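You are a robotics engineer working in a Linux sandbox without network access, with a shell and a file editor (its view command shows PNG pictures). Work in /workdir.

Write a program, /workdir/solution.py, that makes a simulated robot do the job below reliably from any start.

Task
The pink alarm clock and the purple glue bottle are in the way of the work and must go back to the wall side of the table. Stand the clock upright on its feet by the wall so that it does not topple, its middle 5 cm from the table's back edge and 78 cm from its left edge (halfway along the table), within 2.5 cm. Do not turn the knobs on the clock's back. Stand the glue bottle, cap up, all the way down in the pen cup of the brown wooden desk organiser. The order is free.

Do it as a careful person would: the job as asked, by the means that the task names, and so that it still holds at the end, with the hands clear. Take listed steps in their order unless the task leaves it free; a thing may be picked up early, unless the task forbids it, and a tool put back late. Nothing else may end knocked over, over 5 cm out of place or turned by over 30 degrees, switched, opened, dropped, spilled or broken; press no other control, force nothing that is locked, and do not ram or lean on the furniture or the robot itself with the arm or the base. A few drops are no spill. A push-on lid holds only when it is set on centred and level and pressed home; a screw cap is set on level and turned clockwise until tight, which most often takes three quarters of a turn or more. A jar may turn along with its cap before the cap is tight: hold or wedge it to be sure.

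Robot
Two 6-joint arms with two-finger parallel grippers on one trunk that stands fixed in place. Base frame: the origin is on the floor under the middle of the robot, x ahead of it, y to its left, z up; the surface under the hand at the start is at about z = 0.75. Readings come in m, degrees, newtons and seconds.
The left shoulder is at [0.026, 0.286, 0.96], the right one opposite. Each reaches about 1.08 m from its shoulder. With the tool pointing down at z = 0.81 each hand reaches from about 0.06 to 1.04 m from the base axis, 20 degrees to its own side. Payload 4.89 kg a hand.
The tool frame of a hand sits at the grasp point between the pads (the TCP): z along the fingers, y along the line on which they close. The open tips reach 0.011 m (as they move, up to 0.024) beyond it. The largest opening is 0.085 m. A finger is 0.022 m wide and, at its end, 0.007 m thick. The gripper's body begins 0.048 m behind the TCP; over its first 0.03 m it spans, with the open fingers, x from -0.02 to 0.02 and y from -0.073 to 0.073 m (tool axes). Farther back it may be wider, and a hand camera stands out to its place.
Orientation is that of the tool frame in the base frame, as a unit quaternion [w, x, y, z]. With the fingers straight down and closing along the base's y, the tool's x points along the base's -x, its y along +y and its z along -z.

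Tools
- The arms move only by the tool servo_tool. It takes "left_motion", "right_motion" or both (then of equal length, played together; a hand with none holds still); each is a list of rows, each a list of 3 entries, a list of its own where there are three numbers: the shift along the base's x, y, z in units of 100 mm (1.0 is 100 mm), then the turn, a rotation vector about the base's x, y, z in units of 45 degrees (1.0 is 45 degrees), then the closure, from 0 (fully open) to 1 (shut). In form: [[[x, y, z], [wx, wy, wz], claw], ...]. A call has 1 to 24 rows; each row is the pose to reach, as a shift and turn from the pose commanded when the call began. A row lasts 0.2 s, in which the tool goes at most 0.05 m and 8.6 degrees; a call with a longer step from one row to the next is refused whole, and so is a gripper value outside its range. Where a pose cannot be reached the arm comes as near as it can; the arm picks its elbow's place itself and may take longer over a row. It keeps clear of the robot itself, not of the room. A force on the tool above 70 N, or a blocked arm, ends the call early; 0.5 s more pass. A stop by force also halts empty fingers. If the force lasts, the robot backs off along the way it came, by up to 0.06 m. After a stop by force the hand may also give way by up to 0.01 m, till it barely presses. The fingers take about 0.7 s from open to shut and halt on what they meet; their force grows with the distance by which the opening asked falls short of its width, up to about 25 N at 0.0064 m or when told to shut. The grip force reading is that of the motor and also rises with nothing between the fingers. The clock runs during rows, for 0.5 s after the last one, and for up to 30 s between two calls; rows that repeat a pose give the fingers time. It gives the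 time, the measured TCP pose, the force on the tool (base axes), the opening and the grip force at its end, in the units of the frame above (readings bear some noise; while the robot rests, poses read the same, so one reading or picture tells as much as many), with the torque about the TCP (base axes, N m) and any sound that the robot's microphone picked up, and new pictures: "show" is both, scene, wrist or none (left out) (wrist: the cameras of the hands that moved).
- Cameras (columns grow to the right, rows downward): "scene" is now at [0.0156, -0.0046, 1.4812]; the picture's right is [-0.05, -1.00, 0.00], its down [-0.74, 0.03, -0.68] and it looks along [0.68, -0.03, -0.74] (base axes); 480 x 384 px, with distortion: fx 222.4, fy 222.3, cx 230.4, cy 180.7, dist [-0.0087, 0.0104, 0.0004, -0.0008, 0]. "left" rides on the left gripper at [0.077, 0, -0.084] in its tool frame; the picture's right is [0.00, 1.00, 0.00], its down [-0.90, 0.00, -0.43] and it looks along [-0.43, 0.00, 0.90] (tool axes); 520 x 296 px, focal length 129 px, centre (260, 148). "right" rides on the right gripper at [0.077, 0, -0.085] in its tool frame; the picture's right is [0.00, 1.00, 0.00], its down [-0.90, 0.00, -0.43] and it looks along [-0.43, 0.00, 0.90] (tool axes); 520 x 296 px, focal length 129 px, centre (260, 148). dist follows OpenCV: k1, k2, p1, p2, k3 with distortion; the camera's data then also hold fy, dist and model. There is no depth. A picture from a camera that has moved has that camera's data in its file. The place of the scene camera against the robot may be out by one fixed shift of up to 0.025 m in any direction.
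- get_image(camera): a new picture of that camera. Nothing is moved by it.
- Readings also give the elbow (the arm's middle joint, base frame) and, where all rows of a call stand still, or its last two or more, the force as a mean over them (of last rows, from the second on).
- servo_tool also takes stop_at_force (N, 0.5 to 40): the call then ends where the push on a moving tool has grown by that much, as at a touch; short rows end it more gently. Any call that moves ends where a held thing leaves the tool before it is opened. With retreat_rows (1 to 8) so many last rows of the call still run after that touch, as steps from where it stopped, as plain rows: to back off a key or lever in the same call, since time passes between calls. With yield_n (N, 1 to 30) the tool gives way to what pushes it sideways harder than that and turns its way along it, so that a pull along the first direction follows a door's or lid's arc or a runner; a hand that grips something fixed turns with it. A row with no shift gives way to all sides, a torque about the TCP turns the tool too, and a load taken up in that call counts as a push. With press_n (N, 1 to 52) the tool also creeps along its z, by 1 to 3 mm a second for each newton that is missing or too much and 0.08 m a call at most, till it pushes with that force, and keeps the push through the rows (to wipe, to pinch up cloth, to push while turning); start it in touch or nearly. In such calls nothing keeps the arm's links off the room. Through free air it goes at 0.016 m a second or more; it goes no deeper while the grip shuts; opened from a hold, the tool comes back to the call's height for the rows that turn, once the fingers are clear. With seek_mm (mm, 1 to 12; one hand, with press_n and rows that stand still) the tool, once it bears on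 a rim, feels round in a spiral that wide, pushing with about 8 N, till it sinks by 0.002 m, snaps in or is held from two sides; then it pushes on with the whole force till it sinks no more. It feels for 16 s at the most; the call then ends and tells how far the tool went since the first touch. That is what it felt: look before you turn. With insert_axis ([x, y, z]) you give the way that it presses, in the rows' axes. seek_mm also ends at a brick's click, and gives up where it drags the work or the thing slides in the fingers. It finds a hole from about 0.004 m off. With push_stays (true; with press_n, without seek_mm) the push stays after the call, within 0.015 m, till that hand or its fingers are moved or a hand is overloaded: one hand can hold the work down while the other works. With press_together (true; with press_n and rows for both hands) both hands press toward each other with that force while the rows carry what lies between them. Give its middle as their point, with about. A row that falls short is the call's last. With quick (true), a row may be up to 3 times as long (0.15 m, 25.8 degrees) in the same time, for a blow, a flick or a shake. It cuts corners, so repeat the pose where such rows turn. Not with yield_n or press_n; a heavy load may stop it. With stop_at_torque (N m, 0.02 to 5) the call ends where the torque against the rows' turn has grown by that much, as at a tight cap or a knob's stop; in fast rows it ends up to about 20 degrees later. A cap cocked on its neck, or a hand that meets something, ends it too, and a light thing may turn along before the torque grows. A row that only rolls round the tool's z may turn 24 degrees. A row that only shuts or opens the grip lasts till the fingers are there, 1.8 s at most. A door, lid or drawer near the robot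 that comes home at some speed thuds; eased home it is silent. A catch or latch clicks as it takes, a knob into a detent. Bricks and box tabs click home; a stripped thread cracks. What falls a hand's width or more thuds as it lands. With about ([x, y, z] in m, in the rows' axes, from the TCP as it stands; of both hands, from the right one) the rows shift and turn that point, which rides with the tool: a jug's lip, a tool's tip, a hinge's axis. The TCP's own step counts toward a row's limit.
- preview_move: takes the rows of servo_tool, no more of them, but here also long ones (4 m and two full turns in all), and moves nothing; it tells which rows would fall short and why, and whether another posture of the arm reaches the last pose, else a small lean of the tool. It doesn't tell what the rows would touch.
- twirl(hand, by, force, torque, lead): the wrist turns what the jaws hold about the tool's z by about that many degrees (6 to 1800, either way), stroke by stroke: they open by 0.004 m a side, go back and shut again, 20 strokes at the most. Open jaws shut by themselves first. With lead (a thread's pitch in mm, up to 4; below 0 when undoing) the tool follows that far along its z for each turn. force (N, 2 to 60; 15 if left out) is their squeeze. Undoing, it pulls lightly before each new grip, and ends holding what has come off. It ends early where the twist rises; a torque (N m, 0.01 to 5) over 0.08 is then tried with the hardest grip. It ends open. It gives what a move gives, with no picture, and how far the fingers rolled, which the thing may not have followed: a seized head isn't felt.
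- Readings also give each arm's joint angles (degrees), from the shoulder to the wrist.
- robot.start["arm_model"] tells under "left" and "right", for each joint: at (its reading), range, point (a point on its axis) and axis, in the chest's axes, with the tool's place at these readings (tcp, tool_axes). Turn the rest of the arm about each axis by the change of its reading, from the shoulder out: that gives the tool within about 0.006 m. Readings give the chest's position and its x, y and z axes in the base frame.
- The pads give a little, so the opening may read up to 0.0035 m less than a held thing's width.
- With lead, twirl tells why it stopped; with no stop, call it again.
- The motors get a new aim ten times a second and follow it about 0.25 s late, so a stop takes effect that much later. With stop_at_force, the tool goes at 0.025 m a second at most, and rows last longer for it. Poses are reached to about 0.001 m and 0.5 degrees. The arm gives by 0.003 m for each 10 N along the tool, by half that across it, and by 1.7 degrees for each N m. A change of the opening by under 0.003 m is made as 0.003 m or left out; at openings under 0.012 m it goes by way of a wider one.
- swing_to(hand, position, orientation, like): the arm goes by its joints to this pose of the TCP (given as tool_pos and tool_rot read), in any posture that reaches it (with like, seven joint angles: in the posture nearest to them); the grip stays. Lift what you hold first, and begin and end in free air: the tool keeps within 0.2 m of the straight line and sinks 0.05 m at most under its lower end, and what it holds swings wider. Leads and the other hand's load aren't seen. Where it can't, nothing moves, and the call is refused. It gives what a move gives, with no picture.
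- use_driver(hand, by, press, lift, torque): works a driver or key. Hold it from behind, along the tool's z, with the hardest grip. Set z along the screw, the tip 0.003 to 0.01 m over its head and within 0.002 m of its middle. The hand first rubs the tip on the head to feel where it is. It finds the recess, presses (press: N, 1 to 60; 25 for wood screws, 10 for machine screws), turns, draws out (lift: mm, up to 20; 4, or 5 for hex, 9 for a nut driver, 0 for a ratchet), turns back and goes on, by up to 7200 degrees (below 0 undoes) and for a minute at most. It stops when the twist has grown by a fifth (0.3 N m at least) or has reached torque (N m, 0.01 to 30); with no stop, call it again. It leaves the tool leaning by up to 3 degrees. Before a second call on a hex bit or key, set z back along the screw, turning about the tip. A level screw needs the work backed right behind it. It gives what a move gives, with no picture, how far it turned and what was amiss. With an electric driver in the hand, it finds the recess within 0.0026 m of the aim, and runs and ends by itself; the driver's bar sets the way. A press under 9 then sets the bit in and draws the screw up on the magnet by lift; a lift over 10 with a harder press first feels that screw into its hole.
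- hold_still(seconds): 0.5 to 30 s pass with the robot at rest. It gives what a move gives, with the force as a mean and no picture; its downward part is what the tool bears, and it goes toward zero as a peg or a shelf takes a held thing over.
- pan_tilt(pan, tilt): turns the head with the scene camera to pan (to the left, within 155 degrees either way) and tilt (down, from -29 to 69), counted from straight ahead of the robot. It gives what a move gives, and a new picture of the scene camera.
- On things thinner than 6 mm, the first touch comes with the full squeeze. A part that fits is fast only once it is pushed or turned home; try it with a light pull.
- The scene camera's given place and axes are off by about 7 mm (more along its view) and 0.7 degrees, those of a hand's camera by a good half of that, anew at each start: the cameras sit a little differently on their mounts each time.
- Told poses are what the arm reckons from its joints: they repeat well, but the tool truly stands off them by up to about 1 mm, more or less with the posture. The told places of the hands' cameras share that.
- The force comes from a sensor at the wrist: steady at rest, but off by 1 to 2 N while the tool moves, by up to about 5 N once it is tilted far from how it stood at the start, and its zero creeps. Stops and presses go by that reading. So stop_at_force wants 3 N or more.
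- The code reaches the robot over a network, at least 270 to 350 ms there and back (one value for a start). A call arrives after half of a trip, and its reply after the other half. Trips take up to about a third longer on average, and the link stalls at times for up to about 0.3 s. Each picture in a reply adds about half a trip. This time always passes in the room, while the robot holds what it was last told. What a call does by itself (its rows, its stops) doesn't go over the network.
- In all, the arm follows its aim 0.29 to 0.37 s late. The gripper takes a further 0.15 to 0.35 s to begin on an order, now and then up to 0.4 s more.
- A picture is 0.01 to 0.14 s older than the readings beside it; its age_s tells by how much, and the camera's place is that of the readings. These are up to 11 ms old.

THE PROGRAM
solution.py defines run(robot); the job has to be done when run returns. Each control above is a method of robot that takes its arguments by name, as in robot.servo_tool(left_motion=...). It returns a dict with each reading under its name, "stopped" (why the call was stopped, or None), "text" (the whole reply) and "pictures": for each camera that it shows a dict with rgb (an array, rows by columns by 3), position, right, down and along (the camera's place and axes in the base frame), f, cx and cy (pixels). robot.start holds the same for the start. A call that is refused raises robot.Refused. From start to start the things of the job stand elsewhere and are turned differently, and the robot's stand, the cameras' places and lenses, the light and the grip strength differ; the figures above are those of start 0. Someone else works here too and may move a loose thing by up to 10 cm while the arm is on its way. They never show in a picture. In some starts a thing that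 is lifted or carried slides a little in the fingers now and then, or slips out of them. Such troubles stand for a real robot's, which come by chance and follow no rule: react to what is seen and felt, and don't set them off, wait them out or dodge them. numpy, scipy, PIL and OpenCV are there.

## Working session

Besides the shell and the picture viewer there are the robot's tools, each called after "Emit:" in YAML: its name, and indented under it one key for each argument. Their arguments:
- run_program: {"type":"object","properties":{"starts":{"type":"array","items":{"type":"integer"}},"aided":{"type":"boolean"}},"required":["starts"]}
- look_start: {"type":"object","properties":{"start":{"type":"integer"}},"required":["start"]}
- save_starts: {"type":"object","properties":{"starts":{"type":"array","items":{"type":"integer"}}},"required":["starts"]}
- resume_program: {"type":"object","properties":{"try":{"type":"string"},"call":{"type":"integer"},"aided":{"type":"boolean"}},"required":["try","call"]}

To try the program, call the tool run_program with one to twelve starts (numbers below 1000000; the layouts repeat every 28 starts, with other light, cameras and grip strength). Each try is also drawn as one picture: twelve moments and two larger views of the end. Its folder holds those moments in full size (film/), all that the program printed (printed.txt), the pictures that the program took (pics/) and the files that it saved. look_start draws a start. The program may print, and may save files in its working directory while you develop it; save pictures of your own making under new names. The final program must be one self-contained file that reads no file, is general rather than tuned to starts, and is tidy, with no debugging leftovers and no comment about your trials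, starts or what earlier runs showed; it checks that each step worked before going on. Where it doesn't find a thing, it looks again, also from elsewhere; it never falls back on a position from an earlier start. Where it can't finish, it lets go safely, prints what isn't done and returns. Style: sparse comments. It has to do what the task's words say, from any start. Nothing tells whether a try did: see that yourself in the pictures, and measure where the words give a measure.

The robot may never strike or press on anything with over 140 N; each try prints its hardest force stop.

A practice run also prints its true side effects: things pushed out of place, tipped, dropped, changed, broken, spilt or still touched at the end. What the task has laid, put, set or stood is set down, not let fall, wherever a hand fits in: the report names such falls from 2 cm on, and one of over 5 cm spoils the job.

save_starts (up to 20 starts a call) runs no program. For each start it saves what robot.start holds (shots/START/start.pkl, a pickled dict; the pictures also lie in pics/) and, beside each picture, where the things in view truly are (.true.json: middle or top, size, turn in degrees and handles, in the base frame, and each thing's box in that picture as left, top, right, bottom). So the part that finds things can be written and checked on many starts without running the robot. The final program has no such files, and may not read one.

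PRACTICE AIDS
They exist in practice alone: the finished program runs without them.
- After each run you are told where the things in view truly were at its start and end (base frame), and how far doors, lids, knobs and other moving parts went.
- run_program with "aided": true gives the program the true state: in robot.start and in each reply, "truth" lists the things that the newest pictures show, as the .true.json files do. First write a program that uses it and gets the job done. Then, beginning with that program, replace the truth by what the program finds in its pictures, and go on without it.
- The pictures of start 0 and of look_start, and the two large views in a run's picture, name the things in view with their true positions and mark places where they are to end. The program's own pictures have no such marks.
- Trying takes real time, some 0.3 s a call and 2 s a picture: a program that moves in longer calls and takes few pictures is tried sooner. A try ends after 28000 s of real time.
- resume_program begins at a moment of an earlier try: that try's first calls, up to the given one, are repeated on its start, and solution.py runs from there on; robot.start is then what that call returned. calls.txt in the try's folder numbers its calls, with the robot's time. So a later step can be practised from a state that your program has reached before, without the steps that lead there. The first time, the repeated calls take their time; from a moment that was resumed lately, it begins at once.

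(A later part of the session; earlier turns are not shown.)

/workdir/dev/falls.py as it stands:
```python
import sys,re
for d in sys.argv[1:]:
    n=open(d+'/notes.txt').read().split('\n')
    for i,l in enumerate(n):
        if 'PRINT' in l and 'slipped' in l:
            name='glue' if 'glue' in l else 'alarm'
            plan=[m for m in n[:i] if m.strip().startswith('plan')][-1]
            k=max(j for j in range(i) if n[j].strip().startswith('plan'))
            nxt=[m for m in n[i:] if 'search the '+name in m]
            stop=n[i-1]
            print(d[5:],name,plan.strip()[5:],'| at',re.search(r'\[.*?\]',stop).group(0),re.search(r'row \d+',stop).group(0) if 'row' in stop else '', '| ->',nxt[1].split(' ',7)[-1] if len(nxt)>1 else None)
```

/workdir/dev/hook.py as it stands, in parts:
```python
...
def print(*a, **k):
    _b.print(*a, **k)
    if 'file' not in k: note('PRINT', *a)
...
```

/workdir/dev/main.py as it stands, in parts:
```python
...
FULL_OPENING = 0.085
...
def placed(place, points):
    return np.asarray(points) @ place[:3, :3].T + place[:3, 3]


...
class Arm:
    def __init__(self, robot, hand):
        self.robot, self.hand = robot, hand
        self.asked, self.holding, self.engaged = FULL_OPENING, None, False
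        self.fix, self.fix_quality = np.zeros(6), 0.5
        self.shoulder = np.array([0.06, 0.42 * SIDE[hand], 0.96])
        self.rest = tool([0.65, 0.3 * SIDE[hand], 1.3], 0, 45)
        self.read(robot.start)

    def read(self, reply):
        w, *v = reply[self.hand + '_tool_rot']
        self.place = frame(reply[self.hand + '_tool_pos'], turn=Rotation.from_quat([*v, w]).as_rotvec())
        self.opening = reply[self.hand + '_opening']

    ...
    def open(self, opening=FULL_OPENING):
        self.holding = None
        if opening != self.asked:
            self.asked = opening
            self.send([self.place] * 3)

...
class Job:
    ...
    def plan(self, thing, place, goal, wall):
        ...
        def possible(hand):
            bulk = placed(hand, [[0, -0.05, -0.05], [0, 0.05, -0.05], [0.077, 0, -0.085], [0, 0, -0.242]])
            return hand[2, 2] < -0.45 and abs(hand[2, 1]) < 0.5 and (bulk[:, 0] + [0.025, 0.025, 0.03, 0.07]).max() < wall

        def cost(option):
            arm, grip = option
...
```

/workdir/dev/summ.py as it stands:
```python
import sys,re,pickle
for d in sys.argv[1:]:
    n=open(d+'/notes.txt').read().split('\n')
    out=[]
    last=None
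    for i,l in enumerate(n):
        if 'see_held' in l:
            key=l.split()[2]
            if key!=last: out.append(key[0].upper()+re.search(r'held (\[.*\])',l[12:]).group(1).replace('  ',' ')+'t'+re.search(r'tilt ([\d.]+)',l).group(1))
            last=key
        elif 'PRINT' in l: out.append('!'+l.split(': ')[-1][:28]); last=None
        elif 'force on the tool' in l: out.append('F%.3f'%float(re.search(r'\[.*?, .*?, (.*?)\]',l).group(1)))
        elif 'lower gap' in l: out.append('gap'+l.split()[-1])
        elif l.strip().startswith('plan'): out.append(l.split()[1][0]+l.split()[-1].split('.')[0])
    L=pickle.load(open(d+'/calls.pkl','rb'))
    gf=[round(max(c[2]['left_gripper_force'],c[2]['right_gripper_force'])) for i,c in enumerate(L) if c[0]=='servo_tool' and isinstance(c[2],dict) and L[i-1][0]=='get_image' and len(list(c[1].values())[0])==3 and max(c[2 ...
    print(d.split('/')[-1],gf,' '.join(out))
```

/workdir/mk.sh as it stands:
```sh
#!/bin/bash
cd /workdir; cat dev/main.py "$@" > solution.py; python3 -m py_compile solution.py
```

Emit:
run_program:
  starts: [71,72,73,84,86,87]

```text
start 71: the program ran to its end; ended at 310 s after 164 calls; force stops 0; side effects: none; picture: runs/042_start71/film.png
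truly, at the start (base frame, m): alarm clock middle [0.46, -0.091, 0.821], turned -90.0 degrees; work table middle [0.599, 0.12, 0.375], turned -90.0 degrees; glue bottle middle [0.326, 0.153, 0.818], turned 151.0 degrees; organiser pen cup top [0.966, -0.134, 0.754], turned -90.0 degrees; checker power switch middle [0.588, -0.297, 0.791], turned to -12.0 degrees (shut -12.0, open 12.0); checker test key middle [0.588, -0.335, 0.794], slid to -0.0 (shut 0.0, open 0.003); clip checker middle [0.615, -0.335, 0.778], turned -90.0 degrees; flexible wire lead middle [0.678, -0.312, 0.754], turned -178.0 degrees; flexible wire lead middle [0.691, -0.318, 0.754], turned 179.0 degrees; flexible wire lead middle [0.704, -0.324, 0.754], turned 177.0 degrees; flexible wire lead middle [0.73, -0.312, 0.754], turned 173.0 degrees; flexible wire lead middle [0.717, -0.33, 0.754], turned 175.0 degrees; insulating tape roll middle [0.8, -0.34, 0.763], turned -90.0 degrees; smoky storage box middle [0.835, -0.415, 0.825], turned -90.0 degrees; insulating tape roll middle [0.805, -0.407, 0.763], turned -90.0 degrees; insulating tape roll middle [0.865, -0.335, 0.763], turned -90.0 degrees
truly, at the end (base frame, m): alarm clock middle [0.95, 0.123, 0.821], turned -87.0 degrees; work table middle [0.599, 0.12, 0.375], turned -90.0 degrees; glue bottle middle [0.968, -0.128, 0.822], turned 162.0 degrees; organiser pen cup top [0.966, -0.134, 0.754], turned -90.0 degrees
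truly, parts that move: checker power switch turns from -12 (shut) to 12 (open) degrees: -12 at the start, -12 to -12 on the way, -12 at the end; checker test key slides from 0 (shut) to 3 (open) mm: -0 at the start, -0 to -0 on the way, -0 at the end; organiser upper drawer slides from 0 (shut) to 42 (open) mm: 0 at the start, 0 to 0 on the way, 0 at the end; organiser lower drawer slides from 0 (shut) to 42 (open) mm: 0 at the start, 0 to 0 on the way, 0 at the end
pretend the glue bottle [0.312 0.241]
standing the glue bottle in the pen cup: it slipped out of the fingers
standing the glue bottle in the pen cup: it slipped out of the fingers
pretend the alarm clock [ 0.541 -0.145]
standing the alarm clock by the wall: it is no longer where it was seen
standing the alarm clock by the wall: it slipped out of the fingers

start 72: the program ran to its end; ended at 161 s after 82 calls; force stops 0; side effects: none; picture: runs/042_start72/film.png
truly, at the start (base frame, m): alarm clock middle [0.46, -0.141, 0.821], turned -90.0 degrees; work table middle [0.599, 0.07, 0.375], turned -90.0 degrees; glue bottle middle [0.371, 0.238, 0.818], turned 19.0 degrees; organiser pen cup top [0.966, -0.184, 0.754], turned -90.0 degrees; stiff wire lead middle [0.74, 0.332, 0.769], turned -173.0 degrees; stiff wire lead middle [0.741, 0.346, 0.765], turned 159.0 degrees; stiff wire lead middle [0.715, 0.371, 0.766], turned -35.0 degrees; stiff wire lead middle [0.727, 0.386, 0.772], turned -168.0 degrees; stiff wire lead middle [0.695, 0.39, 0.77], turned -11.0 degrees; stiff wire lead middle [0.707, 0.399, 0.77], turned -167.0 degrees; stiff wire lead middle [0.783, 0.347, 0.764], turned 5.0 degrees; checker power switch middle [0.588, -0.347, 0.791], turned to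 -12.0 degrees (shut -12.0, open 12.0); stiff wire lead middle [0.745, 0.374, 0.761], turned 7.0 degrees; stiff wire lead middle [0.714, 0.388, 0.762], turned 31.0 degrees; stiff wire lead middle [0.745, 0.385, 0.769], turned 171.0 degrees; stiff wire lead middle [0.694, 0.416, 0.775], turned -179.0 degrees
truly, at the end (base frame, m): alarm clock middle [0.955, 0.075, 0.821], turned -90.0 degrees; work table middle [0.599, 0.07, 0.375], turned -90.0 degrees; glue bottle middle [0.968, -0.182, 0.822], turned -41.0 degrees; organiser pen cup top [0.966, -0.184, 0.754], turned -90.0 degrees
truly, parts that move: checker power switch turns from -12 (shut) to 12 (open) degrees: -12 at the start, -12 to -12 on the way, -12 at the end; checker test key slides from 0 (shut) to 3 (open) mm: -0 at the start, -0 to -0 on the way, -0 at the end; clock time knob turns from 0 (shut) to 360 (open) degrees: -0 at the start, -0 to -0 on the way, -0 at the end; organiser upper drawer slides from 0 (shut) to 42 (open) mm: 0 at the start, 0 to 0 on the way, 0 at the end; organiser lower drawer slides from 0 (shut) to 42 (open) mm: 0 at the start, 0 to 0 on the way, 0 at the end
pretend the glue bottle [0.423 0.264]
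pretend the alarm clock [ 0.457 -0.197]

start 73: the program ran to its end; ended at 155 s after 82 calls; force stops 0; side effects: none; picture: runs/042_start73/film.png
truly, at the start (base frame, m): alarm clock middle [0.46, -0.041, 0.821], turned -90.0 degrees; work table middle [0.599, 0.17, 0.375], turned -90.0 degrees; glue bottle middle [0.431, 0.284, 0.818], turned 139.0 degrees; organiser pen cup top [0.966, -0.084, 0.754], turned -90.0 degrees; glue bottle cap middle [0.431, 0.284, 0.88], turned 139.0 degrees; clock alarm knob middle [0.483, -0.025, 0.813], turned to -0.0 degrees (shut 0.0, open 360.0); checker power switch middle [0.588, -0.247, 0.791], turned to -12.0 degrees (shut -12.0, open 12.0); pass tray middle [0.503, -0.147, 0.763], turned -90.0 degrees; checker test key middle [0.588, -0.285, 0.794], slid to -0.0 (shut 0.0, open 0.003); flexible wire lead middle [0.575, 0.06, 0.783], turned 122.0 degrees; clip checker middle [0.615, -0.285, 0.778], turned -90.0 degrees; flexible wire lead middle [0.601, 0.06, 0.775], turned 135.0 degrees; flexible wire lead middle [0.541, 0.186, 0.754], turned 80.0 degrees; flexible wire lead middle [0.678, -0.262, 0.754], turned -178.0 degrees; rework tray middle [0.503, -0.327, 0.763], turned -90.0 degrees; flexible wire lead middle [0.691, -0.268, 0.754], turned 179.0 degrees
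truly, at the end (base frame, m): alarm clock middle [0.957, 0.174, 0.821], turned -91.0 degrees; work table middle [0.599, 0.17, 0.375], turned -90.0 degrees; glue bottle middle [0.967, -0.078, 0.822], turned 77.0 degrees; organiser pen cup top [0.966, -0.084, 0.754], turned -90.0 degrees
truly, parts that move: clock alarm knob turns from 0 (shut) to 360 (open) degrees: -0 at the start, -0 to -0 on the way, -0 at the end; checker power switch turns from -12 (shut) to 12 (open) degrees: -12 at the start, -12 to -12 on the way, -12 at the end; checker test key slides from 0 (shut) to 3 (open) mm: -0 at the start, -0 to -0 on the way, -0 at the end; organiser upper drawer slides from 0 (shut) to 42 (open) mm: 0 at the start, 0 to 0 on the way, 0 at the end; organiser lower drawer slides from 0 (shut) to 42 (open) mm: 0 at the start, 0 to 0 on the way, 0 at the end
pretend the glue bottle [0.366 0.283]
pretend the alarm clock [ 0.392 -0.013]

start 84: the program ran to its end; ended at 154 s after 87 calls; force stops 0; side effects: none; picture: runs/042_start84/film.png
truly, at the start (base frame, m): alarm clock middle [0.51, -0.241, 0.821], turned -90.0 degrees; work table middle [0.649, -0.03, 0.375], turned -90.0 degrees; glue bottle middle [0.293, 0.082, 0.818], turned -15.0 degrees; organiser pen cup top [1.016, -0.284, 0.754], turned -90.0 degrees; checker power switch middle [0.638, -0.447, 0.791], turned to -12.0 degrees (shut -12.0, open 12.0); checker test key middle [0.638, -0.485, 0.794], slid to -0.0 (shut 0.0, open 0.003); clip checker middle [0.665, -0.485, 0.778], turned -90.0 degrees; pass tray middle [0.553, -0.347, 0.763], turned -90.0 degrees; rework tray middle [0.553, -0.527, 0.763], turned -90.0 degrees; flexible wire lead middle [0.728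, -0.462, 0.754], turned -178.0 degrees; flexible wire lead middle [0.741, -0.468, 0.754], turned 179.0 degrees; flexible wire lead middle [0.754, -0.474, 0.754], turned 177.0 degrees; glue bottle cap middle [0.293, 0.082, 0.88], turned -15.0 degrees; flexible wire lead middle [0.767, -0.48, 0.754], turned 175.0 degrees; flexible wire lead middle [0.591, -0.013, 0.754], turned 80.0 degrees; flexible wire lead middle [0.781, -0.462, 0.754], turned 173.0 degrees
truly, at the end (base frame, m): alarm clock middle [1.003, -0.026, 0.821], turned -90.0 degrees; work table middle [0.649, -0.03, 0.375], turned -90.0 degrees; glue bottle middle [1.018, -0.281, 0.822], turned 29.0 degrees; organiser pen cup top [1.016, -0.285, 0.754], turned -90.0 degrees
truly, parts that move: checker power switch turns from -12 (shut) to 12 (open) degrees: -12 at the start, -12 to -12 on the way, -12 at the end; checker test key slides from 0 (shut) to 3 (open) mm: -0 at the start, -0 to -0 on the way, -0 at the end; organiser upper drawer slides from 0 (shut) to 42 (open) mm: 0 at the start, 0 to 0 on the way, 0 at the end; organiser lower drawer slides from 0 (shut) to 42 (open) mm: 0 at the start, 0 to 0 on the way, 0 at the end
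pretend the glue bottle [0.3   0.157]
pretend the alarm clock [ 0.443 -0.234]

start 86: the program ran to its end; ended at 153 s after 82 calls; force stops 0; side effects: none; picture: runs/042_start86/film.png
truly, at the start (base frame, m): alarm clock middle [0.46, -0.091, 0.821], turned -90.0 degrees; work table middle [0.599, 0.12, 0.375], turned -90.0 degrees; glue bottle middle [0.328, -0.082, 0.818], turned -136.0 degrees; organiser pen cup top [0.966, -0.134, 0.754], turned -90.0 degrees; checker power switch middle [0.588, -0.297, 0.791], turned to -12.0 degrees (shut -12.0, open 12.0); checker test key middle [0.588, -0.335, 0.794], slid to -0.0 (shut 0.0, open 0.003); clip checker middle [0.615, -0.335, 0.778], turned -90.0 degrees; rework tray middle [0.503, -0.377, 0.763], turned -90.0 degrees; pass tray middle [0.503, -0.197, 0.763], turned -90.0 degrees; clock time knob middle [0.483, -0.107, 0.813], turned to -0.0 degrees (shut 0.0, open 360.0); flexible wire lead middle [0.776, 0.086, 0.788], turned 142.0 degrees; flexible wire lead middle [0.678, -0.312, 0.754], turned -178.0 degrees; flexible wire lead middle [0.691, -0.318, 0.754], turned 179.0 degrees; flexible wire lead middle [0.784, 0.071, 0.786], turned 149.0 degrees; flexible wire lead middle [0.704, -0.324, 0.754], turned 177.0 degrees; flexible wire lead middle [0.541, 0.137, 0.754], turned 80.0 degrees
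truly, at the end (base frame, m): alarm clock middle [0.955, 0.125, 0.821], turned -91.0 degrees; work table middle [0.599, 0.12, 0.375], turned -90.0 degrees; glue bottle middle [0.966, -0.129, 0.822], turned -106.0 degrees; organiser pen cup top [0.966, -0.134, 0.754], turned -90.0 degrees
truly, parts that move: checker power switch turns from -12 (shut) to 12 (open) degrees: -12 at the start, -12 to -12 on the way, -12 at the end; checker test key slides from 0 (shut) to 3 (open) mm: -0 at the start, -0 to -0 on the way, -0 at the end; clock time knob turns from 0 (shut) to 360 (open) degrees: -0 at the start, -0 to -0 on the way, -0 at the end; organiser upper drawer slides from 0 (shut) to 42 (open) mm: 0 at the start, 0 to 0 on the way, 0 at the end; organiser lower drawer slides from 0 (shut) to 42 (open) mm: 0 at the start, 0 to 0 on the way, 0 at the end
pretend the glue bottle [ 0.357 -0.136]
pretend the alarm clock [ 0.434 -0.153]

start 87: the program ran to its end; ended at 154 s after 82 calls; force stops 0; side effects: none; picture: runs/042_start87/film.png
truly, at the start (base frame, m): alarm clock middle [0.46, -0.141, 0.821], turned -90.0 degrees; work table middle [0.599, 0.07, 0.375], turned -90.0 degrees; glue bottle middle [0.423, 0.136, 0.818], turned 127.0 degrees; organiser pen cup top [0.966, -0.184, 0.754], turned -90.0 degrees; alarm switch middle [0.482, -0.136, 0.831], slid to 0.0 (shut 0.0, open 0.009); clock time knob middle [0.483, -0.157, 0.813], turned to -0.0 degrees (shut 0.0, open 360.0); glue bottle cap middle [0.423, 0.136, 0.88], turned 127.0 degrees; clock alarm knob middle [0.483, -0.125, 0.813], turned to -0.0 degrees (shut 0.0, open 360.0); flexible wire lead middle [0.541, 0.086, 0.754], turned 80.0 degrees; stiff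 wire lead middle [0.74, 0.332, 0.769], turned -173.0 degrees; pass tray middle [0.503, -0.247, 0.763], turned -90.0 degrees; stiff wire lead middle [0.741, 0.346, 0.765], turned 159.0 degrees; flexible wire lead middle [0.776, 0.036, 0.788], turned 141.0 degrees; checker power switch middle [0.588, -0.347, 0.791], turned to -12.0 degrees (shut -12.0, open 12.0); stiff wire lead middle [0.715, 0.371, 0.766], turned -35.0 degrees; flexible wire lead middle [0.612, 0.412, 0.754], turned 26.0 degrees
truly, at the end (base frame, m): alarm clock middle [0.953, 0.074, 0.821], turned -89.0 degrees; work table middle [0.599, 0.07, 0.375], turned -90.0 degrees; glue bottle middle [0.967, -0.181, 0.822], turned 131.0 degrees; organiser pen cup top [0.966, -0.184, 0.754], turned -90.0 degrees
truly, parts that move: alarm switch slides from 0 (shut) to 9 (open) mm: 0 at the start, 0 to 0 on the way, 0 at the end; clock time knob turns from 0 (shut) to 360 (open) degrees: -0 at the start, -0 to -0 on the way, -0 at the end; clock alarm knob turns from 0 (shut) to 360 (open) degrees: -0 at the start, -0 to -0 on the way, -0 at the end; checker power switch turns from -12 (shut) to 12 (open) degrees: -12 at the start, -12 to -12 on the way, -12 at the end; checker test key slides from 0 (shut) to 3 (open) mm: -0 at the start, -0 to -0 on the way, -0 at the end; organiser upper drawer slides from 0 (shut) to 42 (open) mm: 0 at the start, 0 to 0 on the way, 0 at the end; organiser lower drawer slides from 0 (shut) to 42 (open) mm: 0 at the start, 0 to 0 on the way, 0 at the end
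pretend the glue bottle [0.501 0.139]
pretend the alarm clock [ 0.39  -0.189]
```

```bash
cd /workdir; python3 dev/summ.py runs/042_*; python3 dev/falls.py runs/042_start71; grep -v -e cover -e "fit the" runs/042_start71/notes.txt | cut -c1-170 | sed -n 15,200p
```

```text
042_start71 glue right [0.3202 0.1642 0.8482] yaw -60.0 tilt 135.0 | at [0.3184, 0.1624, 0.9316] row 4 | -> [0.3245 0.1517 0.818 ] yaw -0.5 tilt 0.0
042_start71 glue right [0.3184 0.1625 0.848 ] yaw -60.5 tilt 135.0 | at [0.3172, 0.1621, 0.9272] row 4 | -> [0.316  0.1502 0.818 ] yaw -0.4 tilt 0.0
042_start71 alarm left [ 0.4604 -0.0918  0.83  ] yaw -2.2 tilt 130.0 | at [0.4608, -0.0904, 0.9097] row 4 | -> [ 0.471  -0.1092  0.811 ] yaw -0.3 tilt 0.0
12 servo right 20.9 [0.8205, -0.1856, 1.0004] [0.3, 0.7, -0.2] 0.0853  
13 get_image {'camera': 'right'} 
   search the desk organiser [ 0.9658 -0.181   0.7957] yaw 0.5 tilt 0.0
14 servo right 24.5 [0.6501, -0.2998, 1.2994] [0.3, 1.4, -1.6] 0.0853  
15 pan_tilt {'pan': 0, 'tilt': 47} 
   search the glue bottle [0.3237 0.1527 0.818 ] yaw -0.4 tilt 0.0
17 servo right 30.9 [0.3234, 0.1527, 1.0005] [0.0, -0.6, -0.4] 0.0853  
18 get_image {'camera': 'right'} 
   search the glue bottle [0.3258 0.1528 0.818 ] yaw -0.4 tilt 0.0
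PRINT pretend the glue bottle [0.312 0.241]
   plan right [0.3092 0.2288 0.848 ] yaw 74.6 tilt 135.0
20 servo right 35.6 [0.3031, 0.2041, 0.9981] [-0.1, -0.6, -1.6] 0.0853  
21 get_image {'camera': 'right'} 
   search the glue bottle [0.3263 0.1535 0.8182] yaw -0.0 tilt 0.0
22 servo right 40.9 [0.6501, -0.2995, 1.2997] [0.6, 1.1, -0.8] 0.0853  
23 preview ['left_motion'] left hand would fall short: row 17, 18, 19 (row 17: joint 3 at its end (1 is at the shoulder); short by 0.018 m and 0.0 degrees; no clear po
24 preview ['left_motion'] left hand would fall short: row 17, 18, 19 (row 17: joint 3 at its end (1 is at the shoulder); short by 0.018 m and 0.0 degrees; no clear po
   plan right [0.3202 0.1642 0.8482] yaw -60.0 tilt 135.0
26 servo right 46.3 [0.307, 0.1858, 0.9976] [0.7, 3.0, -1.0] 0.0853  
27 get_image {'camera': 'right'} 
   search the glue bottle [0.326  0.1523 0.818 ] yaw 3.9 tilt 0.0
28 servo right 49.2 [0.3072, 0.1857, 0.9977] [0.7, 2.8, -0.8] 0.0551  
29 servo right 50.8 [0.3049, 0.1834, 0.9078] [0.9, 2.8, -0.2] 0.0551  
30 get_image {'camera': 'right'} 
31 servo right 52.6 [0.3062, 0.1833, 0.9076] [0.4, 2.7, -0.8] 0.0551  
32 servo right 56.2 [0.3188, 0.1624, 0.8477] [-0.1, 2.6, -0.4] 0.0551  
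33 get_image {'camera': 'right'} 
34 servo right 59.0 [0.3187, 0.1624, 0.8479] [0.4, 2.5, 0.0] 0.0307  
35 servo right 61.0 [0.3184, 0.1624, 0.9316] [0.2, 3.1, -1.2] 0.0 stopped in row 4 (right hand): the held thing left the tool; the comma 
PRINT standing the glue bottle in the pen cup: it slipped out of the fingers
36 servo right 63.0 [0.3184, 0.1624, 0.9316] [0.2, 3.0, -1.3] 0.0081  
37 servo right 65.2 [0.2907, 0.2028, 0.9812] [0.3, 2.5, -0.6] 0.0081  
38 servo right 67.8 [0.2908, 0.2026, 0.9812] [0.9, 2.4, -0.8] 0.0847  
39 servo right 72.5 [0.6506, -0.2998, 1.3007] [0.3, 1.3, -1.4] 0.0847  
40 pan_tilt {'pan': 0, 'tilt': 47} 
   search the desk organiser [ 0.9888 -0.1854  0.796 ] yaw 4.3 tilt 0.0
42 servo right 77.6 [0.8197, -0.1851, 0.9994] [0.5, 0.6, -0.7] 0.0847  
43 get_image {'camera': 'right'} 
   search the desk organiser [ 0.9655 -0.1814  0.7958] yaw -0.3 tilt 0.0
44 servo right 81.2 [0.6497, -0.2998, 1.2996] [0.2, 1.2, -1.4] 0.0847  
45 pan_tilt {'pan': 0, 'tilt': 47} 
   search the glue bottle [0.3224 0.1516 0.818 ] yaw -0.4 tilt 0.0
47 servo right 87.7 [0.3223, 0.1513, 1.0003] [0.3, 0.2, -0.2] 0.0847  
48 get_image {'camera': 'right'} 
   search the glue bottle [0.3245 0.1517 0.818 ] yaw -0.5 tilt 0.0
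49 servo right 92.6 [0.6506, -0.2998, 1.3001] [0.3, 1.9, -1.3] 0.0847  
50 preview ['left_motion'] left hand would fall short: row 17, 18, 19 (row 17: joint 3 at its end (1 is at the shoulder); short by 0.018 m and 0.0 degrees; no clear po
51 preview ['left_motion'] left hand would fall short: row 17, 18, 19 (row 17: joint 3 at its end (1 is at the shoulder); short by 0.018 m and 0.0 degrees; no clear po
   plan right [0.3184 0.1625 0.848 ] yaw -60.5 tilt 135.0
53 servo right 98.0 [0.3058, 0.1842, 0.9976] [0.1, 2.8, -1.0] 0.0847  
54 get_image {'camera': 'right'} 
   search the glue bottle [0.3247 0.1513 0.818 ] yaw 3.4 tilt 0.0
55 servo right 100.9 [0.3058, 0.1841, 0.9978] [0.1, 2.4, -0.9] 0.0548  
56 servo right 103.0 [0.3046, 0.1821, 0.9078] [0.2, 2.9, -1.0] 0.0548  
57 get_image {'camera': 'right'} 
58 servo right 104.7 [0.3046, 0.1831, 0.9078] [0.0, 2.4, -0.7] 0.0548  
59 servo right 108.4 [0.3171, 0.163, 0.8482] [0.5, 3.0, -0.8] 0.0548  
60 get_image {'camera': 'right'} 
61 servo right 111.1 [0.3175, 0.163, 0.8484] [0.4, 2.9, -0.5] 0.0304  
62 servo right 112.7 [0.3172, 0.1621, 0.9272] [0.2, 2.7, -1.5] 0.0157 stopped in row 4 (right hand): the held thing left the tool; the comma 
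PRINT standing the glue bottle in the pen cup: it slipped out of the fingers
63 servo right 114.7 [0.3172, 0.1622, 0.9274] [0.2, 2.8, -1.2] 0.0235  
64 servo right 117.0 [0.2901, 0.2037, 0.9767] [0.3, 2.6, -0.9] 0.0235  
65 servo right 119.4 [0.2902, 0.2037, 0.9766] [0.4, 2.8, -0.7] 0.0847  
66 servo right 124.0 [0.6505, -0.3001, 1.3001] [0.3, 1.2, -1.3] 0.0847  
67 pan_tilt {'pan': 0, 'tilt': 47} 
   search the desk organiser [ 0.9889 -0.1856  0.796 ] yaw 4.3 tilt 0.0
69 servo right 129.2 [0.8197, -0.1853, 1.0004] [-0.4, 0.6, -0.4] 0.0847  
70 get_image {'camera': 'right'} 
   search the desk organiser [ 0.9656 -0.1815  0.7958] yaw -0.4 tilt 0.0
71 servo right 132.8 [0.6497, -0.3004, 1.2994] [0.5, 1.4, -1.3] 0.0847  
72 pan_tilt {'pan': 0, 'tilt': 47} 
   search the glue bottle [0.3138 0.1501 0.818 ] yaw -0.3 tilt 0.0
74 servo right 139.3 [0.3137, 0.1506, 1.0008] [0.4, 0.6, -0.5] 0.0847  
75 get_image {'camera': 'right'} 
   search the glue bottle [0.316  0.1502 0.818 ] yaw -0.4 tilt 0.0
76 servo right 144.2 [0.6501, -0.3002, 1.2997] [0.6, 1.6, -1.0] 0.0847  
77 preview ['left_motion'] left hand would fall short: row 17, 18, 19 (row 17: joint 3 at its end (1 is at the shoulder); short by 0.019 m and 0.0 degrees; no clear po
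78 preview ['left_motion'] left hand would fall short: row 17, 18, 19 (row 17: joint 3 at its end (1 is at the shoulder); short by 0.019 m and 0.0 degrees; no clear po
79 preview ['left_motion'] left hand would fall short: row 17, 18, 19 (row 17: joint 3 at its end (1 is at the shoulder); short by 0.019 m and 0.0 degrees; no clear po
   plan right [0.3099 0.1609 0.848 ] yaw -60.4 tilt 135.0
81 servo right 150.0 [0.2971, 0.1822, 0.9974] [0.0, 2.9, -0.6] 0.0847  
82 get_image {'camera': 'right'} 
   search the glue bottle [0.3162 0.1498 0.8181] yaw 4.1 tilt 0.0
83 servo right 152.8 [0.2975, 0.182, 0.9974] [0.2, 3.0, -0.8] 0.0548  
84 servo right 154.4 [0.2955, 0.1807, 0.9079] [0.3, 3.2, -1.0] 0.0548  
85 get_image {'camera': 'right'} 
86 servo right 156.2 [0.293, 0.1789, 0.9081] [0.2, 2.5, -0.9] 0.0548  
87 servo right 159.8 [0.3085, 0.1602, 0.8487] [0.2, 3.1, -1.0] 0.0548  
88 get_image {'camera': 'right'} 
89 servo right 162.5 [0.3084, 0.1603, 0.8488] [0.3, 2.7, -0.6] 0.0304  
90 servo right 164.3 [0.3085, 0.1592, 0.9314] [0.1, 3.0, -1.8] 0.0304  
91 servo right 169.2 [0.8858, -0.1241, 1.0069] [0.4, 2.1, -1.8] 0.0299  
92 get_image {'camera': 'right'} 
   see_held the glue bottle [ 0.8969 -0.13    0.9742] yaw -23.8 tilt 2.6 held [14.2 -0.1 32. ]
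   search the desk organiser [ 0.9656 -0.1811  0.796 ] yaw -0.1 tilt 0.0
93 servo right 172.2 [0.9574, -0.1237, 0.9999] [0.3, 2.1, -1.3] 0.0299  
94 get_image {'camera': 'right'} 
   see_held the glue bottle [ 0.966  -0.1291  0.9665] yaw -26.5 tilt 1.4 held [15.  -0.  31.5]
95 servo right 178.8 [0.9569, -0.1238, 0.8883] [0.7, 2.3, -1.6] 0.0299  
96 servo right 180.7 [0.9578, -0.123, 0.8688] [0.4, 2.6, -1.0] 0.0299  
97 servo right 182.7 [0.9577, -0.1231, 0.8686] [0.1, 2.4, -0.7] 0.038  
98 servo right 184.9 [0.916, -0.0979, 0.9189] [0.5, 2.7, -0.8] 0.038  
99 servo right 187.1 [0.916, -0.0977, 0.9191] [0.6, 2.8, -1.0] 0.0847  
100 get_image {'camera': 'right'} 
101 servo right 189.3 [0.9159, -0.0977, 0.9991] [0.8, 2.6, -1.3] 0.0847  
102 servo right 192.8 [0.6497, -0.3001, 1.3005] [0.5, 1.9, -1.0] 0.0847  
104 servo left 197.0 [0.7, 0.7502, 1.0304] [0.5, -0.7, 0.8] 0.0853  
105 get_image {'camera': 'left'} 
   edge 1 0.8976705333519905
107 servo left 202.2 [0.8504, 0.1176, 0.9999] [-0.6, 0.5, 0.7] 0.0853  
108 get_image {'camera': 'left'} 
   edge 0 0.9960106785759079
   clock_goal [0.94601068 0.11767053 0.811     ]
109 servo left 206.0 [0.6495, 0.3003, 1.2994] [0.7, 1.5, 0.6] 0.0853  
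110 pan_tilt {'pan': 0, 'tilt': 47} 
   search the alarm clock [ 0.4611 -0.0945  0.811 ] yaw 4.3 tilt 0.0
112 servo right 211.4 [0.4608, -0.0947, 0.9998] [1.1, 0.6, -0.4] 0.0847  
113 get_image {'camera': 'right'} 
   search the alarm clock [ 0.4579 -0.0916  0.811 ] yaw -2.8 tilt 0.0
PRINT pretend the alarm clock [ 0.541 -0.145]
114 servo right 215.4 [0.65, -0.3001, 1.3003] [0.3, 1.6, -1.8] 0.0847  
   plan left [ 0.5442 -0.1454  0.83  ] yaw -2.8 tilt 130.0
116 servo left 219.8 [0.5178, -0.1446, 0.9786] [0.0, 1.3, 0.9] 0.0853  
117 get_image {'camera': 'left'} 
   search the alarm clock None
PRINT standing the alarm clock by the wall: it is no longer where it was seen
118 servo left 224.8 [0.6495, 0.3004, 1.2992] [-0.5, 0.6, 0.5] 0.0853  
119 pan_tilt {'pan': 0, 'tilt': 47} 
   search the alarm clock [ 0.4609 -0.096   0.811 ] yaw -2.3 tilt 0.0
121 servo right 230.4 [0.4616, -0.096, 1.0] [0.7, 0.4, -0.3] 0.0847  
122 get_image {'camera': 'right'} 
   search the alarm clock [ 0.4575 -0.0917  0.811 ] yaw -2.2 tilt 0.0
123 servo right 234.6 [0.6501, -0.3001, 1.3005] [0.2, 1.7, -1.3] 0.0847  
   plan left [ 0.4604 -0.0918  0.83  ] yaw -2.2 tilt 130.0
125 servo left 238.9 [0.434, -0.0915, 0.9776] [0.2, 1.9, 1.1] 0.0853  
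126 get_image {'camera': 'left'} 
   search the alarm clock [ 0.458  -0.0909  0.8107] yaw 0.5 tilt 0.1
127 servo left 241.6 [0.4343, -0.0907, 0.8873] [0.0, 1.4, 1.8] 0.0853  
128 get_image {'camera': 'left'} 
129 servo left 243.4 [0.4324, -0.0903, 0.8866] [-0.1, 1.3, 1.2] 0.0853  
130 servo left 247.1 [0.4606, -0.0913, 0.8311] [-0.5, 1.4, 1.4] 0.0853  
131 get_image {'camera': 'left'} 
132 servo left 249.6 [0.4604, -0.0914, 0.8312] [-0.7, 1.2, 1.5] 0.0824  
133 servo left 251.3 [0.4608, -0.0904, 0.9097] [0.1, 1.7, 0.1] 0.0792 stopped in row 4 (left hand): the held thing left the tool; the comman 
PRINT standing the alarm clock by the wall: it slipped out of the fingers
134 servo left 253.2 [0.4607, -0.0905, 0.9099] [0.1, 1.6, 0.0] 0.0853  
135 servo left 255.4 [0.4057, -0.0901, 0.9533] [0.5, 1.0, 1.1] 0.0853  
136 servo left 256.8 [0.4061, -0.0904, 0.9999] [-0.7, 1.6, 0.2] 0.0853  
137 servo left 260.6 [0.6501, 0.3001, 1.3002] [-0.3, 0.7, 1.1] 0.0853  
138 pan_tilt {'pan': 0, 'tilt': 47} 
   search the alarm clock [ 0.4754 -0.1122  0.811 ] yaw 4.5 tilt 0.0
140 servo right 266.0 [0.475, -0.1119, 0.9996] [0.5, 0.6, -0.6] 0.0847  
141 get_image {'camera': 'right'} 
   search the alarm clock [ 0.471  -0.1092  0.811 ] yaw -0.3 tilt 0.0
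142 servo right 269.8 [0.6503, -0.3, 1.2996] [0.3, 2.0, -1.7] 0.0847  
   plan left [ 0.474  -0.1092  0.83  ] yaw -0.3 tilt 130.0
144 servo left 273.9 [0.4471, -0.1089, 0.9772] [-0.2, 2.0, 1.7] 0.0853  
145 get_image {'camera': 'left'} 
   search the alarm clock [ 0.4722 -0.1084  0.8105] yaw 0.4 tilt 0.1
146 servo left 276.7 [0.4484, -0.1083, 0.8874] [0.2, 1.9, 2.0] 0.0853  
147 get_image {'camera': 'left'} 
148 servo left 278.5 [0.4472, -0.1084, 0.8868] [-0.3, 1.4, 1.2] 0.0853  
149 servo left 282.1 [0.4747, -0.1085, 0.8297] [0.3, 1.6, 1.0] 0.0853  
150 get_image {'camera': 'left'} 
151 servo left 284.6 [0.4745, -0.1087, 0.8301] [-0.5, 1.7, 1.6] 0.0824  
152 servo left 286.4 [0.4741, -0.1084, 0.9092] [0.4, 1.9, -0.6] 0.0824  
153 servo left 290.4 [0.8878, 0.1227, 0.9107] [-0.2, 1.6, -0.5] 0.0824  
154 get_image {'camera': 'left'} 
   see_held the alarm clock [0.885  0.1253 0.887 ] yaw -1.0 tilt 4.8 held [19.9  2.7 13. ]
155 servo left 293.3 [0.9592, 0.1214, 0.9042] [-0.8, 2.1, -0.5] 0.0824  
156 get_image {'camera': 'left'} 
   see_held the alarm clock [0.9555 0.1225 0.881 ] yaw -0.0 tilt 0.6 held [19.6  2.8 12.7]
157 servo left 295.6 [0.9585, 0.1224, 0.8797] [-0.3, 1.7, -0.4] 0.0824  
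158 servo left 298.0 [0.9593, 0.1213, 0.8487] [0.0, 1.5, 0.2] 0.0824  
159 servo left 300.5 [0.9588, 0.1213, 0.8355] [-1.0, 1.4, 2.1] 0.0824 stopped in row 9 (left hand): the force on the tool changed by as much 
   lower gap 0.0013
160 servo left 302.2 [0.9588, 0.1214, 0.8356] [-0.1, 1.3, 1.3] 0.0853  
161 servo left 304.4 [0.9078, 0.1239, 0.8837] [0.0, 1.0, 0.7] 0.0853  
162 get_image {'camera': 'left'} 
163 servo left 306.5 [0.9071, 0.1236, 0.9991] [-0.1, 2.0, 0.7] 0.0853  
164 servo left 309.8 [0.6504, 0.2997, 1.3004] [0.0, 1.2, 0.9] 0.0853  Traceback (most recent call last):
  File "/workdir/dev/summ.py", line 9, in <module>
    if key!=last: out.append(key[0].upper()+re.search(r'held (\[.*\])',l[12:]).group(1).replace('  ',' ')+'t'+re.search(r'tilt ([\d.]+)',l).group(1))
                                            ^^^^^^^^^^^^^^^^^^^^^^^^^^^^^^^^^^^^^^^^
AttributeError: 'NoneType' object has no attribute 'group'
```

```bash
cd /workdir; python3 - <<'E'
p='dev/main.py'
s=open(p).read()
old="""            bulk = placed(hand, [[0, -0.05, -0.05], [0, 0.05, -0.05], [0.077, 0, -0.085], [0, 0, -0.242]])
            return hand[2, 2] < -0.45 and abs(hand[2, 1]) < 0.5 and (bulk[:, 0] + [0.025, 0.025, 0.03, 0.07]).max() < wall
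"""
new="""            bulk = placed(hand, [[0, -0.05, -0.05], [0, 0.05, -0.05], [0.077, 0, -0.085], [0, 0, -0.242]])
            off_wall = (bulk[:, 0] + [0.025, 0.025, 0.03, 0.07]).max() < wall
            return off_wall and hand[2, 2] < -0.45 and abs(hand[2, 1]) < 0.5
"""
assert old in s
s=s.replace(old,new)
old="""        self.asked, self.holding, self.engaged = FULL_OPENING, None, False
"""
new="""        self.asked, self.least_opening = FULL_OPENING, 0.0
        self.holding, self.engaged = None, False
"""
assert old in s
s=s.replace(old,new)
open(p,'w').write(s)
E
awk 'length>120{print FILENAME": "FNR": "length}' dev/main.py; python3 -m pyflakes dev/main.py 2>&1 | head; 
python3 - <<'E'
import re,ast
s=open('/workdir/dev/main.py').read()
t=ast.parse(s)
names=[n.name for n in ast.walk(t) if isinstance(n,(ast.FunctionDef,ast.ClassDef))]
for n in set(names):
    if len(re.findall(r'\b'+n+r'\b',s))<2: print('unused',n)
for n in ast.walk(t):
    if isinstance(n,ast.Assign):
        for x in ast.walk(n.targets[0]):
            k=x.id if isinstance(x,ast.Name) else x.attr if isinstance(x,ast.Attribute) else None
            if k and len(re.findall(r'\b'+k+r'\b',s))<2: print('unused var',k)
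E
./mk.sh dev/hook.py
```

```text
python3.13: No module named pyflakes
unused run
```

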